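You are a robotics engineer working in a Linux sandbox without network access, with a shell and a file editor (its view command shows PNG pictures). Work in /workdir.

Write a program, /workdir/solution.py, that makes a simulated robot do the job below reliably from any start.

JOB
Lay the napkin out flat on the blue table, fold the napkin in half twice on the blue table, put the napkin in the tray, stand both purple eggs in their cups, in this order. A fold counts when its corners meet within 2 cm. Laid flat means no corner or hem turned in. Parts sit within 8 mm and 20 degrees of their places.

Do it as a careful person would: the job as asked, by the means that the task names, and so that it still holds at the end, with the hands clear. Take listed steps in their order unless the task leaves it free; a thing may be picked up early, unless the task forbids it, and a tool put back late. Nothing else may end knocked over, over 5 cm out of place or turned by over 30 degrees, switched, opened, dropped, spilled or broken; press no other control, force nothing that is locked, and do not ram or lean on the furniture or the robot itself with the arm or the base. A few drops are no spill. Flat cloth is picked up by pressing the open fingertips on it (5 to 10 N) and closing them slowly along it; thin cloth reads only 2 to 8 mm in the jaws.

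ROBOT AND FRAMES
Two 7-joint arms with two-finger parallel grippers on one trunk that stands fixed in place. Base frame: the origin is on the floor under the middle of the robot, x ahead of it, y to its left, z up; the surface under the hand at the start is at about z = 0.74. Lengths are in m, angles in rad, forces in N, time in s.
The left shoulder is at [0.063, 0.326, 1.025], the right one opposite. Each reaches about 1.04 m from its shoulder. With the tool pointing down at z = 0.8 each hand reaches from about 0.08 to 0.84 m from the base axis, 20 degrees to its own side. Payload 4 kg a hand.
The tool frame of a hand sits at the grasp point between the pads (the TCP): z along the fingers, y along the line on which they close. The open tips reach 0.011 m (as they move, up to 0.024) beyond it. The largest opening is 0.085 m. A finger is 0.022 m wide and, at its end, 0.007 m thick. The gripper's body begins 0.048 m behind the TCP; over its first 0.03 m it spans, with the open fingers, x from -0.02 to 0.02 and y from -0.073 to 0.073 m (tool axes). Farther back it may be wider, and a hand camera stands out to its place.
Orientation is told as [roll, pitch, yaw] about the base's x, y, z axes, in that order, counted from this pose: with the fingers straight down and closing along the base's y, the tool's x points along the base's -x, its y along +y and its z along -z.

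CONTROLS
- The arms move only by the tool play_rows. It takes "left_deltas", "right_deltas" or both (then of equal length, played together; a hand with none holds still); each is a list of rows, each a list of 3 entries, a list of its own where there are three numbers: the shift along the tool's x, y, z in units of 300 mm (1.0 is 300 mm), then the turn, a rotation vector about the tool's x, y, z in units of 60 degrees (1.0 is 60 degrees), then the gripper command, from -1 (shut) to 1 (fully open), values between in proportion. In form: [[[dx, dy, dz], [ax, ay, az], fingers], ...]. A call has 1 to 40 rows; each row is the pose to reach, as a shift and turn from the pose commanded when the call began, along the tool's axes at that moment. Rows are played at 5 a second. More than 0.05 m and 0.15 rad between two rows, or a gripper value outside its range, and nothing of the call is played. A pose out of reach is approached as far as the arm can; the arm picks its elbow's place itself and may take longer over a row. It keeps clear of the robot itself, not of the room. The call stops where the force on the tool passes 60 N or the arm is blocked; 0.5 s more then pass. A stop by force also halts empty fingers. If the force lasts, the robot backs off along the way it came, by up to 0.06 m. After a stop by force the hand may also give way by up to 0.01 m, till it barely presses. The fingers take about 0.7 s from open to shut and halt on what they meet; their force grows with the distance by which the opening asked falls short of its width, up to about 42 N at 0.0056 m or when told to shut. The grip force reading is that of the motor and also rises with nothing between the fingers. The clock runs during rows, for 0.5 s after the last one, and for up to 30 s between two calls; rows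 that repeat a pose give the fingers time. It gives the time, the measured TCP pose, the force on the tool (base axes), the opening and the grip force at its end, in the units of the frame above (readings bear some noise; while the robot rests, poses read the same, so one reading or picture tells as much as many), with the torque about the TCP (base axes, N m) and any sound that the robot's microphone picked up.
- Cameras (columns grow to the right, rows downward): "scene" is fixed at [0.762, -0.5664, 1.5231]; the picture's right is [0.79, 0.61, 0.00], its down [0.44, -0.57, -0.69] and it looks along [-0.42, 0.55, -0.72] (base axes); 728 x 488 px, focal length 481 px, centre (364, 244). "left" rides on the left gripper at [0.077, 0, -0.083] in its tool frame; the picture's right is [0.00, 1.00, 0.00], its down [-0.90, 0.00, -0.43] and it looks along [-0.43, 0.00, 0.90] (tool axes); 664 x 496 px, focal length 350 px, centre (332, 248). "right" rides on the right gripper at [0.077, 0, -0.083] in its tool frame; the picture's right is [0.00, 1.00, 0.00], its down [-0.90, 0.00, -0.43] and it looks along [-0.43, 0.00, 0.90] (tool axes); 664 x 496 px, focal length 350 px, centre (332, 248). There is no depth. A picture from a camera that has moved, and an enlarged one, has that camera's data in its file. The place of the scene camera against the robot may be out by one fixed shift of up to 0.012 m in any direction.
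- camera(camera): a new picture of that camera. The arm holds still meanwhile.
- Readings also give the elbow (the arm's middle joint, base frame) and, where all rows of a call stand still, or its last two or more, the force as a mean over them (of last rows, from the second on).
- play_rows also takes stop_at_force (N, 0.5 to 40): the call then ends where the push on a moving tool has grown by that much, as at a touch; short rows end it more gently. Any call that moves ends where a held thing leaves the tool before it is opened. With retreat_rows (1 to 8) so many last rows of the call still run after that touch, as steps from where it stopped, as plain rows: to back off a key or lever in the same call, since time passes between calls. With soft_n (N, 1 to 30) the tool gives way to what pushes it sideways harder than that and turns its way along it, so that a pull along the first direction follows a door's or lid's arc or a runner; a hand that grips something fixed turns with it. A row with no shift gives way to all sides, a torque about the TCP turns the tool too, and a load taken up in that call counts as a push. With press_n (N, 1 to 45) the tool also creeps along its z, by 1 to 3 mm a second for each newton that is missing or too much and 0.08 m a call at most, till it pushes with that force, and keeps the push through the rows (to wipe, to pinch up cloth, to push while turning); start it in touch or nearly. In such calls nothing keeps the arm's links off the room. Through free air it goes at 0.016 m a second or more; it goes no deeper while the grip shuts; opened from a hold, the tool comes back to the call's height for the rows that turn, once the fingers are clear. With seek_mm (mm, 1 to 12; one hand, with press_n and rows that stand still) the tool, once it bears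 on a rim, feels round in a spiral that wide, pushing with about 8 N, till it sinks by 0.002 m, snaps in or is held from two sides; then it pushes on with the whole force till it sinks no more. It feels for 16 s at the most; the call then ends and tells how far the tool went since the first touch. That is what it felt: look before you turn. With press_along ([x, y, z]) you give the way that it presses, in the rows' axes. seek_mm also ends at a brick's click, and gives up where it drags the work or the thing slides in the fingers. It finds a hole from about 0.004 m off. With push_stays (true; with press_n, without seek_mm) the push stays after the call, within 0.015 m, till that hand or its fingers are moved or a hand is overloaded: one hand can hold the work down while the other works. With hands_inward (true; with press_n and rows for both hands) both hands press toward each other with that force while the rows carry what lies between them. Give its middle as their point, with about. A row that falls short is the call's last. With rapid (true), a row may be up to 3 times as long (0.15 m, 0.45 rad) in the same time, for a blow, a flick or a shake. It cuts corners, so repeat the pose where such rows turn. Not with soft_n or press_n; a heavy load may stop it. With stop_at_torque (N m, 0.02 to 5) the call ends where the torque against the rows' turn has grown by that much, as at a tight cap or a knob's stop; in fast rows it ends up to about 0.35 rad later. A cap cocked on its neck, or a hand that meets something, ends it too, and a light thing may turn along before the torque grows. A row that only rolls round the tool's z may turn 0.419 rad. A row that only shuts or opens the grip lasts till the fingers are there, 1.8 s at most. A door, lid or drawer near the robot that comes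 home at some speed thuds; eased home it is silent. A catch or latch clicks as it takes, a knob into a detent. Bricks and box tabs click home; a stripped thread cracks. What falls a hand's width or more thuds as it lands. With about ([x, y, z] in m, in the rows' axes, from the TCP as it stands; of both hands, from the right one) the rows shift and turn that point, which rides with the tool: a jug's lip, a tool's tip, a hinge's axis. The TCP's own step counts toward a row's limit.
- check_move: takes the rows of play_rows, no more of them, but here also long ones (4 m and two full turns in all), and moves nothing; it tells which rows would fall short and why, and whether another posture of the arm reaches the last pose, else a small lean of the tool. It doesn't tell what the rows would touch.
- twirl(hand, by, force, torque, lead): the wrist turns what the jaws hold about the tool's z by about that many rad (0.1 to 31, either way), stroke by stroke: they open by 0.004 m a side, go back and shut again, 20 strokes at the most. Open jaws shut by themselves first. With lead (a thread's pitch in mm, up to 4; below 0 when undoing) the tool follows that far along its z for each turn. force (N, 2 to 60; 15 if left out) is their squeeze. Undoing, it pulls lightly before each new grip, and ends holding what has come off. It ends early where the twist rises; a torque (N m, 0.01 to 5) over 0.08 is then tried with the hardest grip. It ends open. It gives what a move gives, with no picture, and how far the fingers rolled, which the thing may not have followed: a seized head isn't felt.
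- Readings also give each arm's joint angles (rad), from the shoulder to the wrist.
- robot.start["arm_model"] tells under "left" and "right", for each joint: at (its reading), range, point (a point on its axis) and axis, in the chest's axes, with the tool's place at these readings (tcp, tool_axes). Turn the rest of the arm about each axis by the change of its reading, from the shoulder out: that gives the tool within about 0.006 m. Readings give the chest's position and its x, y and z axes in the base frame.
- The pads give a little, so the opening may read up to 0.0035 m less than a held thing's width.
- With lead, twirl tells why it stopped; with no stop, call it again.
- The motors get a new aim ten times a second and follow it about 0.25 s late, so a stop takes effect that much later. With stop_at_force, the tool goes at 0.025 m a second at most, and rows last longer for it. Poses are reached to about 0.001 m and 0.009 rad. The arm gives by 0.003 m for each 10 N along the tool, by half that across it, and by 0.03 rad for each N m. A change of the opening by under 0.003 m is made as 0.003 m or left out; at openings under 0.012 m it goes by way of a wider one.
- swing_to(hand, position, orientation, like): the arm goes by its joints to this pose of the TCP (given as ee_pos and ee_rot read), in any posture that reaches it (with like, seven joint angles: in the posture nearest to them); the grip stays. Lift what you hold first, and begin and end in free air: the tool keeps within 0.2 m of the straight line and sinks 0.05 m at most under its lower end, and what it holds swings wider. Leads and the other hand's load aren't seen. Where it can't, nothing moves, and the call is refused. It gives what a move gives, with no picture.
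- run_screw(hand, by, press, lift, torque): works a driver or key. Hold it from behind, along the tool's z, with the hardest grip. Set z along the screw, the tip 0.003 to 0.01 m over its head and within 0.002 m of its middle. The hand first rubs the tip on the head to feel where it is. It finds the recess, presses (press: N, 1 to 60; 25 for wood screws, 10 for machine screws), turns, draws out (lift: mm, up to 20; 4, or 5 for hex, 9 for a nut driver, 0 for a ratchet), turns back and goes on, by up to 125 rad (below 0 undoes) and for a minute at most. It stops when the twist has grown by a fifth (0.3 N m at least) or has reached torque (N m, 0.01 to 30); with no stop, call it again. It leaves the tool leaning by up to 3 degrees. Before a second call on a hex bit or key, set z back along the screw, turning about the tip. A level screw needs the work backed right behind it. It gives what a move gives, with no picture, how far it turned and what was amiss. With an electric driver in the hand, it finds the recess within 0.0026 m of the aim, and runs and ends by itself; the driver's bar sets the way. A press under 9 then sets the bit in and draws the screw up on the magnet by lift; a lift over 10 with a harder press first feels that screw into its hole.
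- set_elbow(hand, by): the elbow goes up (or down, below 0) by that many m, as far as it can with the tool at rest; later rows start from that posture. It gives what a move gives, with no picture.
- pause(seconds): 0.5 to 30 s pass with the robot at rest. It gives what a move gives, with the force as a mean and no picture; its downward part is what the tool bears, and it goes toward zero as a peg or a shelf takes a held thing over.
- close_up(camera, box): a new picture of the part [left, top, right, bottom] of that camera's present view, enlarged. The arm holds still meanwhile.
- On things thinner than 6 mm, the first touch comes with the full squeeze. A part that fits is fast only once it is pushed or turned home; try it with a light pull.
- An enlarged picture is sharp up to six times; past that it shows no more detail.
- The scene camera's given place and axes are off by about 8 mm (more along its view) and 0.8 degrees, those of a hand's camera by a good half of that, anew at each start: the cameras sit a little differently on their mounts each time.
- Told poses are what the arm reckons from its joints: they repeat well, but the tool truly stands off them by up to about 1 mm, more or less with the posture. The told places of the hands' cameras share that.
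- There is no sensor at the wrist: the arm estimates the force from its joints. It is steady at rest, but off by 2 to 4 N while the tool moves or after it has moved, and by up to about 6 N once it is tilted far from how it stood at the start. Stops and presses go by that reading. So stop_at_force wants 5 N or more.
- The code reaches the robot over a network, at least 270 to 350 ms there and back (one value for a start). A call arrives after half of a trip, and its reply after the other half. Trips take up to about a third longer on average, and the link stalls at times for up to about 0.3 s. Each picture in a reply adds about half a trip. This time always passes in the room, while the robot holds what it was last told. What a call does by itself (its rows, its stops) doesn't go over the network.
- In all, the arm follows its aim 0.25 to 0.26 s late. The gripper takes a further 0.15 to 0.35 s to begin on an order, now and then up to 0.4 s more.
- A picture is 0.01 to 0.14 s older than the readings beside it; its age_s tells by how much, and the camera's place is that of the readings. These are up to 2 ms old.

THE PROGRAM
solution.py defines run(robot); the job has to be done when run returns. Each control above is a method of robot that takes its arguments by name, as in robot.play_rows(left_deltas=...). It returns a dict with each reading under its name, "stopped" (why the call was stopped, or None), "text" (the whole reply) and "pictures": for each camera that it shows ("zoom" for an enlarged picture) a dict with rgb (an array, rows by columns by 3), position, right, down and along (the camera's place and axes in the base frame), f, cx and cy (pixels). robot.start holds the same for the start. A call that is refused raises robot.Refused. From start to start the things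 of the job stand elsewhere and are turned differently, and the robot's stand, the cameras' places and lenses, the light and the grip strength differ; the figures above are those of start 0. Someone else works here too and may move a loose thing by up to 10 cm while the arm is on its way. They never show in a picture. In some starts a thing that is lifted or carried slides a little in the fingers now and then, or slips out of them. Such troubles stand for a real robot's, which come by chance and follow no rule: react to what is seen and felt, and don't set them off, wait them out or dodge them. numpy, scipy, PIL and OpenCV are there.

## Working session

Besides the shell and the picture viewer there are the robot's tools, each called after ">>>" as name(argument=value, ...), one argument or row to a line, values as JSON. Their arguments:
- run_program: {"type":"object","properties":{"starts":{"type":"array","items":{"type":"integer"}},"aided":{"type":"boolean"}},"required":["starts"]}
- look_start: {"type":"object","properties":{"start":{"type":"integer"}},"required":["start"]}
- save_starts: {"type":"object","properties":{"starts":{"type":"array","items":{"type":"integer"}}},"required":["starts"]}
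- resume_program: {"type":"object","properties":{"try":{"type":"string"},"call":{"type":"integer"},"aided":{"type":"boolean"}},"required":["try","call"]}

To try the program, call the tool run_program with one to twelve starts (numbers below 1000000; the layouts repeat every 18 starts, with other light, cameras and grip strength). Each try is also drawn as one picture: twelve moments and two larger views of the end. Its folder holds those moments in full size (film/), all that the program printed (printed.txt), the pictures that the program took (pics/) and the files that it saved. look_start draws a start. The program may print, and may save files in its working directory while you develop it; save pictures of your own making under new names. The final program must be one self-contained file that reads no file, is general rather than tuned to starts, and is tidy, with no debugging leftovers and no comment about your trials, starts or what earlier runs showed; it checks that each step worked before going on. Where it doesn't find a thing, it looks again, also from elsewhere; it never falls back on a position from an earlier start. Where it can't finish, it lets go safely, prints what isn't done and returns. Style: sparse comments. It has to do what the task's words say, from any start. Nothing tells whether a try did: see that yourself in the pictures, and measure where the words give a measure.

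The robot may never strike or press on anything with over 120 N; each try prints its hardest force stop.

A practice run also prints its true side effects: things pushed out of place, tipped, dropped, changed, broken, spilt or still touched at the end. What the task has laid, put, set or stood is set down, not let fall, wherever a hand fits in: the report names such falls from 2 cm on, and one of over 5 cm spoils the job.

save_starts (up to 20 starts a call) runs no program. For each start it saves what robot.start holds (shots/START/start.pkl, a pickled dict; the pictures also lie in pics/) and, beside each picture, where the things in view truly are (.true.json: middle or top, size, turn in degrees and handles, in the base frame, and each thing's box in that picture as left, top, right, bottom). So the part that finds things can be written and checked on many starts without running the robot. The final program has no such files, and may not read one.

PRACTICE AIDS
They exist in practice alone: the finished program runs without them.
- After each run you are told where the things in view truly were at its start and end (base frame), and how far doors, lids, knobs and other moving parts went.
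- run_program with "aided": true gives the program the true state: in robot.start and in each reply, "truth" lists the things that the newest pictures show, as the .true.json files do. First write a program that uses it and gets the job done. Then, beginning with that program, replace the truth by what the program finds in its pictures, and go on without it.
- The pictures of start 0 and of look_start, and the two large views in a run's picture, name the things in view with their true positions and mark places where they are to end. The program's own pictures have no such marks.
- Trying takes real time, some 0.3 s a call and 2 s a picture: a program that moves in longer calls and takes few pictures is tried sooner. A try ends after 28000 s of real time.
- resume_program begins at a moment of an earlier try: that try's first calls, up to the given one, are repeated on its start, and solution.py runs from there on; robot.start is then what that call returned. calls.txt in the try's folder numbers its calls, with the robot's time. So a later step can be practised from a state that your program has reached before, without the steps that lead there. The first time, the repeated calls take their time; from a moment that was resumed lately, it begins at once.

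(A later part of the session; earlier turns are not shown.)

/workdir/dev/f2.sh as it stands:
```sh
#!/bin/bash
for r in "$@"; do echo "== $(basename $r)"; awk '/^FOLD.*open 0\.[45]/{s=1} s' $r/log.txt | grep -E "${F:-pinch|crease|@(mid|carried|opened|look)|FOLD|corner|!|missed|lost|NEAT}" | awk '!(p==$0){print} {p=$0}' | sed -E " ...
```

```bash
cd /workdir; ls runs | tail -5; dev/f2.sh runs/086* 2>&1 | head -300
```

```text
086_start30
086_start31
086_start36
086_start37
086_start39
== 086_start18
FOLD 143.7 0.51 gap [5,6]  l 178 3 0.98 [3,-7]  r 179 2 0.99 [3,2]
  pinch 154.6 [(l 0.0024),(r 0.0024)] [13,14]
  pinch 163.6 [(l 0.0051)] [12]   crease 204   crease 185
  @mid [-76,-16,56] [-76,-5,44] B[-3,0,0] [0.0032,0.0024]
  @carried [-76,-16,56] [-76,-5,44] B[-3,0,0] [0.0032,0.0024]   @opened [-76,-16,56] [-76,-5,44] B[-3,0,0]    @look [-8,-2,4] [-8,-1,12] B[25,1,0]
FOLD 219.9 0.26 gap 14  l [177,180,180,179] 3 0.99 [1,-6] NEAT2 True
  pinch 230.7 [(l 0.0016)] [5]
  pinch 259.7 [(l 0.0024),(r 0.0048)] [7,7]
  pinch 323.7 [(l 0.0019),(r 0.0072)] [7,7]
   ! 325.4 stopped in row 4 (right hand): the held thing left the tool; the commanded pose is now the measured one
  lost [0.0019,0]
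  pinch 356.7 [(l 0.0029),(r 0.0061)] [8,9]
   ! 360.6 stopped in row 7 (right hand): the force on the tool changed by as much as was asked; the commanded pose now lies on the rows line,as far along as the tool got
  pinch 380.5 [(l 0.0032),(r 0.0024)] [7,9]
   ! 383.9 stopped in row 4 (left hand): the force on the tool changed by as much as was asked (hand on the other arm); the commanded pose now lies on the rows line,as far along as the tool got
  pinch 405.2 [(l 0.0064),(r 0.0029)] [7,5]   @look [12,363,-21] [-18,170,-20] B[-234,-297,22]
FOLD 434.1 0.35 gap 364
== 086_start19
FOLD 143.7 0.5 gap [6,9]  l 177 4 0.97 [2,-10]  r 179 3 0.99 [3,1]
  pinch 154.6 [(l 0.0084),(r 0.0048)] [13,14]   crease 202   crease 191   crease 185
  @mid [-74,0,48] [-76,0,42] B[-2,0,0] [0.0048,0.002]
  @carried [-74,0,48] [-76,0,42] B[-2,0,0] [0.0048,0.002]   @opened [-74,0,48] [-76,0,42] B[-2,0,0]    @look [15,-1,3] [13,-2,8] B[-1,-2,-1]
FOLD 214.1 0.26 gap 21  l [183,183,182,176] 5 0.98 [5,-2] NEAT2 True
  pinch 224.2 [(l 0.002)] [6]
  pinch 253.4 [(l 0.004),(r 0.0036)] [7,8]
   ! 257.9 stopped in row 8 (right hand): the force on the tool changed by as much as was asked; the commanded pose now lies on the rows line,as far along as the tool got
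  pinch 278.1 [(l 0.0032),(r 0.0024)] [7,8]
  pinch 317.3 [(l 0.002),(r 0.0036)] [8,7]
  pinch 356.9 [(l 0.0064),(r 0.0048)] [7,7]
  pinch 418.4 [(l 0.0048),(r 0.004)] [6,8]
  pinch 501.9 [(l 0.002),(r 0.0024)] [5,6]   @look [4,0,-2] [2,3,-4] B[10,9,2]
FOLD 528.1 0.5 gap [4,5]  l 179 2 0.96 [3,-1]  r 180 3 0.97 [2,1]
  pinch 539.5 [(l 0.0064),(r 0.006)] [13,14]   crease 205   crease 186   crease 182
  @mid [-77,-1,52] [-77,0,43] B[-4,2,0] [0.0048,0.0032]
  @carried [-77,-1,52] [-77,0,43] B[-4,2,0] [0.0052,0.0032]   @opened [-77,-1,52] [-77,0,43] B[-4,2,0]    @look [1,1,4] [-10,-6,24] B[135,-38,0]
FOLD 598.1 0.25 gap 27  l [181,185,170,171] 5 0.85 [13,3]
== 086_start20
FOLD 176.6 0.5 gap [5,5]  l 178 2 0.99 [3,-4]  r 180 4 0.98 [4,2]
  pinch 187.8 [(l 0.0023),(r 0.0023)] [14,15]
  pinch 197.1 [(l 0.0106)] [14]   crease 212   crease 180
  @mid [-74,0,68] [-163,-112,14] B[-8,-3,0] [0.0106,0.002]
  @carried [-74,0,68] [-163,-112,14] B[-8,-3,0] [0.0106,0.002]   @opened [-74,0,68] [-163,-112,14] B[-8,-3,0]    @look [-4,-4,5] [-92,-119,2] B[-6,-2,0]
FOLD 252.7 0.26 gap 150  l [178,177,179,176] 1 0.52 False NEAT2 False
  pinch 264.2 [(l 0.0007)] [5]
  pinch 276.4 [(l 0.0017)] [6]
  pinch 304.8 [(l 0.0069),(r 0.0092)] [9,8]
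   ! 308.7 stopped in row 7 (right hand): the force on the tool changed by as much as was asked; the commanded pose now lies on the rows line,as far along as the tool got
  pinch 328.1 [(l 0.0017),(r 0.0023)] [12,7]
  pinch 363.8 [(l 0.0026),(r 0.002)] [7,7]
  pinch 447 [(l 0.002),(r 0.0023)] [5,5]   @look [6,-5,-9] [2,-1,-4] B[-14,48,0]
FOLD 473.6 0.51 gap [5,12]  l 179 5 0.88 [6,-1]  r 178 3 0.99 [2,-0]
  pinch 486.4 [(l 0.0023),(r 0.0033)] [12,12]
  pinch 495.2 [(l 0.0023)] [13]   crease 178
  @mid [-108,-9,76] [-109,-2,56] B[-6,-1,0] [0.0023,0.0026]
  @carried [-108,-9,76] [-109,-2,56] B[-6,-1,0] [0.0023,0.0026]   @opened [-108,-9,76] [-109,-2,56] B[-6,-1,0]    @look [29,2,0] [25,-1,11] B[2,-3,0]
FOLD 551 0.27 gap 29  l [193,181,193,179] 3 0.98 [3,-1]
== 086_start21
FOLD 147.8 0.5 gap [4,7]  l 179 4 0.98 [3,-8]  r 179 4 0.98 [3,1]
  pinch 159.3 [(l 0.0052),(r 0.0024)] [13,15]   crease 206   crease 190   crease 181
  @mid [-67,-2,47] [-59,-5,50] B[-4,1,0] [0.002,0.0024]
  @carried [-67,-2,47] [-59,-5,50] B[-4,1,0] [0.002,0.0024]   @opened [-67,-2,47] [-59,-5,50] B[-4,1,0]    @look [24,-7,-1] [18,-6,2] B[4,1,-2]
FOLD 218.2 0.26 gap 25  l [180,181,187,178] 7 0.97 [4,-5] NEAT2 True
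  pinch 229.6 [(l 0.0015)] [5]
  pinch 259.2 [(l 0.0056),(r 0.0024)] [8,7]
  pinch 293.7 [(l 0.002),(r 0.002)] [8,8]
  pinch 382.1 [(l 0.002),(r 0.002)] [5,7]   @look [3,1,-4] [0,2,-1] B[-5,4,4]
FOLD 407.9 0.5 gap [2,5]  l 180 6 0.95 [5,-3]  r 176 3 0.97 [2,1]
  pinch 420.1 [(l 0.0036),(r 0.0028)] [13,14]   crease 207   crease 189   crease 181
  @mid [-67,0,45] [-60,1,40] B[-3,-2,0] [0.0032,0.0024]
  @carried [-67,0,45] [-60,1,40] B[-3,-2,0] [0.0036,0.0024]   @opened [-67,0,45] [-60,1,40] B[-3,-2,0]    @look [1,6,9] [-6,9,8] B[7,-2,0]
FOLD 479.1 0.27 gap 14  l [180,187,185,180] 3 0.97 [2,-7]
== 086_start25
FOLD 204.8 0.5 gap [5,9]  l 179 6 0.98 [4,-4]  r 179 4 0.98 [5,2]
  pinch 217.1 [(l 0.002),(r 0.0036)] [12,15]
  pinch 226.8 [(l 0.0112)] [11]   crease 210   crease 189   crease 182
  @mid [-73,0,56] [-157,-92,24] B[-2,1,0] [0.0112,0.0032]
  @carried [-73,0,56] [-157,-92,24] B[-2,1,0] [0.0112,0.0032]   @opened [-73,0,56] [-157,-92,24] B[-2,1,0]    @look [1,2,4] [-96,-123,15] B[6,5,0]
FOLD 286.5 0.26 gap 159  l [177,176,183,177] 4 0.14 False NEAT2 False
  pinch 296.7 [(l 0.0012)] [5]
  pinch 328.2 [(l 0.002),(r 0.0024)] [8,7]
  pinch 364.9 [(l 0.002),(r 0.002)] [8,7]
  pinch 452.3 [(l 0.002),(r 0.002)] [5,7]   @look [2,2,-3] [-2,5,0] B[13,-8,3]
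FOLD 477.4 0.5 gap [4,5]  l 176 4 0.98 [3,-1]  r 179 4 0.98 [3,4]
  pinch 488.7 [(l 0.002),(r 0.0056)] [12,13]
  pinch 498.2 [(l 0.0104)] [12]   crease 204   crease 185
  @mid [-77,4,44] [-76,-5,67] B[-6,-2,0] [0.0104,0.0052]
  @carried [-77,4,44] [-76,-5,67] B[-6,-2,0] [0.0104,0.0052]   @opened [-77,4,44] [-76,-5,67] B[-6,-2,0]    @look [-5,11,9] [-2,10,0] B[-1,-3,0]
FOLD 554.7 0.28 gap 18  l [180,191,184,179] 6 0.98 [3,-6]
== 086_start27
FOLD 150.6 0.51 gap [7,10]  l 178 5 0.98 [5,-7]  r 179 5 0.98 [5,1]
  pinch 162 [(l 0.0063),(r 0.0043)] [12,16]   crease 195   crease 190   crease 183
  @mid [-85,6,48] [-85,2,41] B[0,-1,0] [0.002,0.0036]
  @carried [-85,6,48] [-85,2,41] B[0,-1,0] [0.002,0.0036]   @opened [-85,6,48] [-85,2,41] B[0,-1,0]    @look [-2,-1,1] [-6,2,9] B[21,1,0]
FOLD 223.9 0.26 gap 11  l [178,183,181,179] 6 0.96 [-0,-6] NEAT2 True
  pinch 235.6 [(l 0.0017)] [5]
  pinch 265.5 [(l 0.0033),(r 0.0023)] [7,7]
   ! 269.4 stopped in row 6 (left hand): the force on the tool changed by as much as was asked; the commanded pose now lies on the rows line,as far along as the tool got
  pinch 291 [(l 0.0023),(r 0.002)] [7,6]
  pinch 325.8 [(l 0.002),(r 0.0023)] [7,9]
   ! 329.6 stopped in row 5 (left hand): the force on the tool changed by as much as was asked; the commanded pose now lies on the rows line,as far along as the tool got   @look [17,97,-45] [204,226,-29] B[-224,-248,45]
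FOLD 341.6 0.42 gap [78,108]
== 086_start28
FOLD 143.1 0.51 gap [3,10]  l 178 3 0.98 [3,-4]  r 180 2 0.99 [3,1]
  pinch 153.8 [(l 0.0024),(r 0.0053)] [12,14]
  pinch 162.8 [(l 0.0056)] [12]   crease 209   crease 187   crease 180
  @mid [-58,-10,42] [-58,-19,41] B[-11,5,0] [0.0024,0.0043]
  @carried [-58,-10,42] [-58,-19,41] B[-11,5,0] [0.0024,0.0043]   @opened [-58,-10,42] [-58,-19,41] B[-11,5,0]    @look [0,-4,1] [-9,-22,3] B[18,13,0]
FOLD 221.6 0.25 gap 24  l [180,180,178,178] 2 0.9 [6,1] NEAT2 True
  pinch 232 [(l 0.0016)] [5]
  pinch 263.1 [(l 0.0043),(r 0.0056)] [7,7]
  pinch 298.6 [(l 0.0056),(r 0.0024)] [6,6]
  pinch 335.7 [(l 0.0019),(r 0.0019)] [7,7]
  pinch 424.1 [(l 0.0016),(r 0.006)] [7,7]
  pinch 491.8 [(l 0.0024),(r 0.0019)] [5,6]   @look [-1,0,-3] [1,3,-1] B[26,28,3]
FOLD 517.4 0.5 gap [3,4]  l 179 5 0.99 [4,-3]  r 177 4 0.97 [1,2]
  pinch 529.3 [(l 0.0092),(r 0.004)] [13,13]   crease 211   crease 188   crease 181
  @mid [-68,-13,47] [-61,-3,43] B[-2,0,0] [0.0092,0.0036]
  @carried [-68,-13,47] [-61,-3,43] B[-2,0,0] [0.0092,0.0036]   @opened [-68,-13,47] [-61,-3,43] B[-2,0,0]    @look [-4,1,10] [-6,2,9] B[6,4,0]
FOLD 587.5 0.26 gap 11  l [181,180,181,180] 3 0.98 [2,-5]
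== 086_start30
FOLD 236.8 0.5 gap [2,7]  l 180 5 0.99 [2,-1]  r 180 3 0.98 [2,3]
  pinch 249 [(l 0.0036),(r 0.0055)] [14,14]   crease 207   crease 190   crease 178
  @mid [-60,-1,65] [-65,3,37] B[-6,0,1] [0.0029,0.0032]
  @carried [-60,-1,65] [-65,3,37] B[-6,0,1] [0.0036,0.0032]   @opened [-60,-1,65] [-65,3,37] B[-6,0,1]    @look [1,2,8] [-7,7,14] B[6,-1,-2]
FOLD 308.5 0.26 gap 20  l [181,189,185,181] 6 0.99 [2,-8] NEAT2 True
  pinch 319.5 [(l 0.0008)] [5]
  pinch 332.1 [(l 0.0015)] [6]
  pinch 362.4 [(l 0.0021),(r 0.0029)] [8,9]
   ! 366.2 stopped in row 5 (right hand): the force on the tool changed by as much as was asked; the commanded pose now lies on the rows line,as far along as the tool got
  pinch 399.2 [(l 0.0025),(r 0.0055)] [6,6]
  pinch 437.2 [(l 0.0021),(r 0.0055)] [6,8]
== 086_start31
FOLD 215.1 0.51 gap [3,9]  l 179 3 0.93 [4,-7]  r 178 5 0.93 [3,3]
  pinch 226.2 [(l 0.004),(r 0.0029)] [14,13]   crease 206   crease 192   crease 180
  @mid [-60,-6,48] [-61,-3,49] B[-2,-1,0] [0.0019,0.0019]
  @carried [-60,-6,48] [-61,-3,49] B[-2,-1,0] [0.0019,0.0019]   @opened [-60,-6,48] [-61,-3,49] B[-2,-1,0]    @look [3,3,0] [-32,12,3] B[142,-22,0]
FOLD 284.2 0.23 gap 36 NEAT2 False
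  pinch 296.4 [(l 0.0019)] [5]
  pinch 327.1 [(l 0.0024),(r 0.0103)] [6,7]
  pinch 363.9 [(l 0.0019),(r 0.0019)] [7,7]
  pinch 400.3 [(l 0.0019),(r 0.0067)] [8,8]
  pinch 440.2 [(l 0.0056),(r 0.006)] [7,7]
== 086_start36
FOLD 210.2 0.51 gap [10,11]  l 178 7 0.92 [5,-11]  r 179 5 0.98 [5,1]
  pinch 221.7 [(l 0.0067),(r 0.0036)] [13,13]   crease 182
  @mid [-110,3,47] [-109,3,41] B[-4,1,0] [0.0032,0.0032]
  @carried [-110,3,47] [-109,3,41] B[-4,1,0] [0.0032,0.0032]   @opened [-110,3,47] [-109,3,41] B[-4,1,0]    @look [-101,-20,3] [-95,-19,3] B[138,-3,0]
FOLD 279.3 0.21 gap 103 NEAT2 False
  pinch 290.3 [(l 0.0016)] [4]
  pinch 319.5 [(l 0.0043),(r 0.004)] [7,6]
  pinch 357.2 [(l 0.0016),(r 0.004)] [7,8]
  pinch 444.1 [(l 0.0019),(r 0.0024)] [6,6]   @look [2,-5,-5] [1,0,-1] B[-8,29,1]
FOLD 469.2 0.5 gap [1,7]  l 180 4 0.98 [5,-5]  r 180 6 0.98 [4,3]
  pinch 480.8 [(l 0.0036),(r 0.0043)] [15,15]   crease 198   crease 185
  @mid [-88,-4,67] [-88,-3,38] B[-3,1,0] [0.0029,0.0019]
  @carried [-88,-4,67] [-88,-3,38] B[-3,1,0] [0.0032,0.0019]   @opened [-88,-4,67] [-88,-3,38] B[-3,1,0]    @look [13,-5,3] [9,-8,11] B[3,3,0]
FOLD 538.1 0.26 gap 16  l [180,182,181,175] 5 0.97 [6,-3]
== 086_start37
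FOLD 148.2 0.5 gap [4,5]  l 178 4 0.98 [5,-4]  r 180 5 0.98 [5,3]
  pinch 159.6 [(l 0.0064),(r 0.002)] [13,13]   crease 199   crease 188   crease 184
  @mid [-78,4,46] [-81,1,35] B[0,0,0] [0.0032,0.002]
  @carried [-78,4,46] [-81,1,35] B[0,0,0] [0.0032,0.002]   @opened [-78,4,46] [-81,1,35] B[0,0,0]    @look [-8,3,6] [-8,3,10] B[23,-5,-1]
FOLD 217.5 0.26 gap 13  l [179,184,180,177] 6 0.98 [2,-8] NEAT2 True
  pinch 228.2 [(l 0.0016)] [6]
  pinch 258.8 [(l 0.0028),(r 0.0028)] [7,7]
   ! 262.7 stopped in row 6 (right hand): the force on the tool changed by as much as was asked; the commanded pose now lies on the rows line,as far along as the tool got
  pinch 296.1 [(l 0.002),(r 0.0016)] [6,8]
  pinch 331.4 [(l 0.002),(r 0.0016)] [7,7]
  pinch 394.1 [(l 0.004),(r 0.002)] [7,6]
  pinch 491.3 [(l 0.002),(r 0.002)] [5,6]   @look [1,-6,-7] [3,0,0] B[45,45,5]
FOLD 515.9 0.5 gap [3,9]  l 179 6 0.96 [5,-5]  r 178 6 0.92 [6,2]
  pinch 527.5 [(l 0.0032),(r 0.0032)] [13,12]   crease 205   crease 187   crease 183
  @mid [-66,-18,49] [-75,3,40] B[-1,0,1] [0.0032,0.0032]
  @carried [-66,-18,49] [-75,3,40] B[-1,0,1] [0.0032,0.0032]   @opened [-66,-18,49] [-75,3,40] B[-1,0,1]    @look [1,7,8] [-14,7,13] B[17,1,-1]
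FOLD 586.3 0.27 gap 20  l [179,189,187,180] 2 0.89 [0,-14]
== 086_start39
FOLD 177.1 0.5 gap [2,3]  l 179 5 0.97 [4,-2]  r 178 1 0.99 [1,1]
  pinch 188.1 [(l 0.0035),(r 0.0039)] [11,14]   crease 196   crease 189   crease 182
  @mid [-78,-1,49] [-71,1,40] B[-4,0,0] [0.0031,0.002]
  @carried [-78,-1,49] [-71,1,40] B[-4,0,0] [0.0031,0.002]   @opened [-78,-1,49] [-71,1,40] B[-4,0,0]    @look [-2,-3,5] [-5,1,10] B[4,4,0]
FOLD 246.5 0.26 gap 12  l [177,180,182,180] 3 0.99 [1,-7] NEAT2 True
  pinch 257.5 [(l 0.0016)] [5]
  pinch 285.1 [(l 0.002),(r 0.0047)] [6,7]
  pinch 319.8 [(l 0.002),(r 0.0031)] [7,7]
   ! 338.5 right hand out of reach,approached as far as the arm can: row 13 (row 13: joint 4 at its end (1 is at the shoulder); short by 0 m and 0 rad)
  pinch 406.4 [(l 0.002),(r 0.002)] [7,7]   @look [2,3,-1] [1,3,-5] B[-3,0,4]
FOLD 432.2 0.5 gap [4,6]  l 178 3 0.98 [3,-1]  r 178 5 0.98 [4,3]
  pinch 443.8 [(l 0.0066),(r 0.0043)] [12,13]   crease 203   crease 188   crease 180
  @mid [-63,-5,45] [-62,-7,39] B[-3,1,0] [0.0027,0.0039]
  @carried [-63,-5,45] [-62,-7,39] B[-3,1,0] [0.0027,0.0039]   @opened [-63,-5,45] [-62,-7,39] B[-3,1,0]    @look [0,-6,13] [-1,-4,12] B[14,2,-1]
FOLD 503.2 0.26 gap 14  l [178,181,182,178] 2 0.98 [3,-3]
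```

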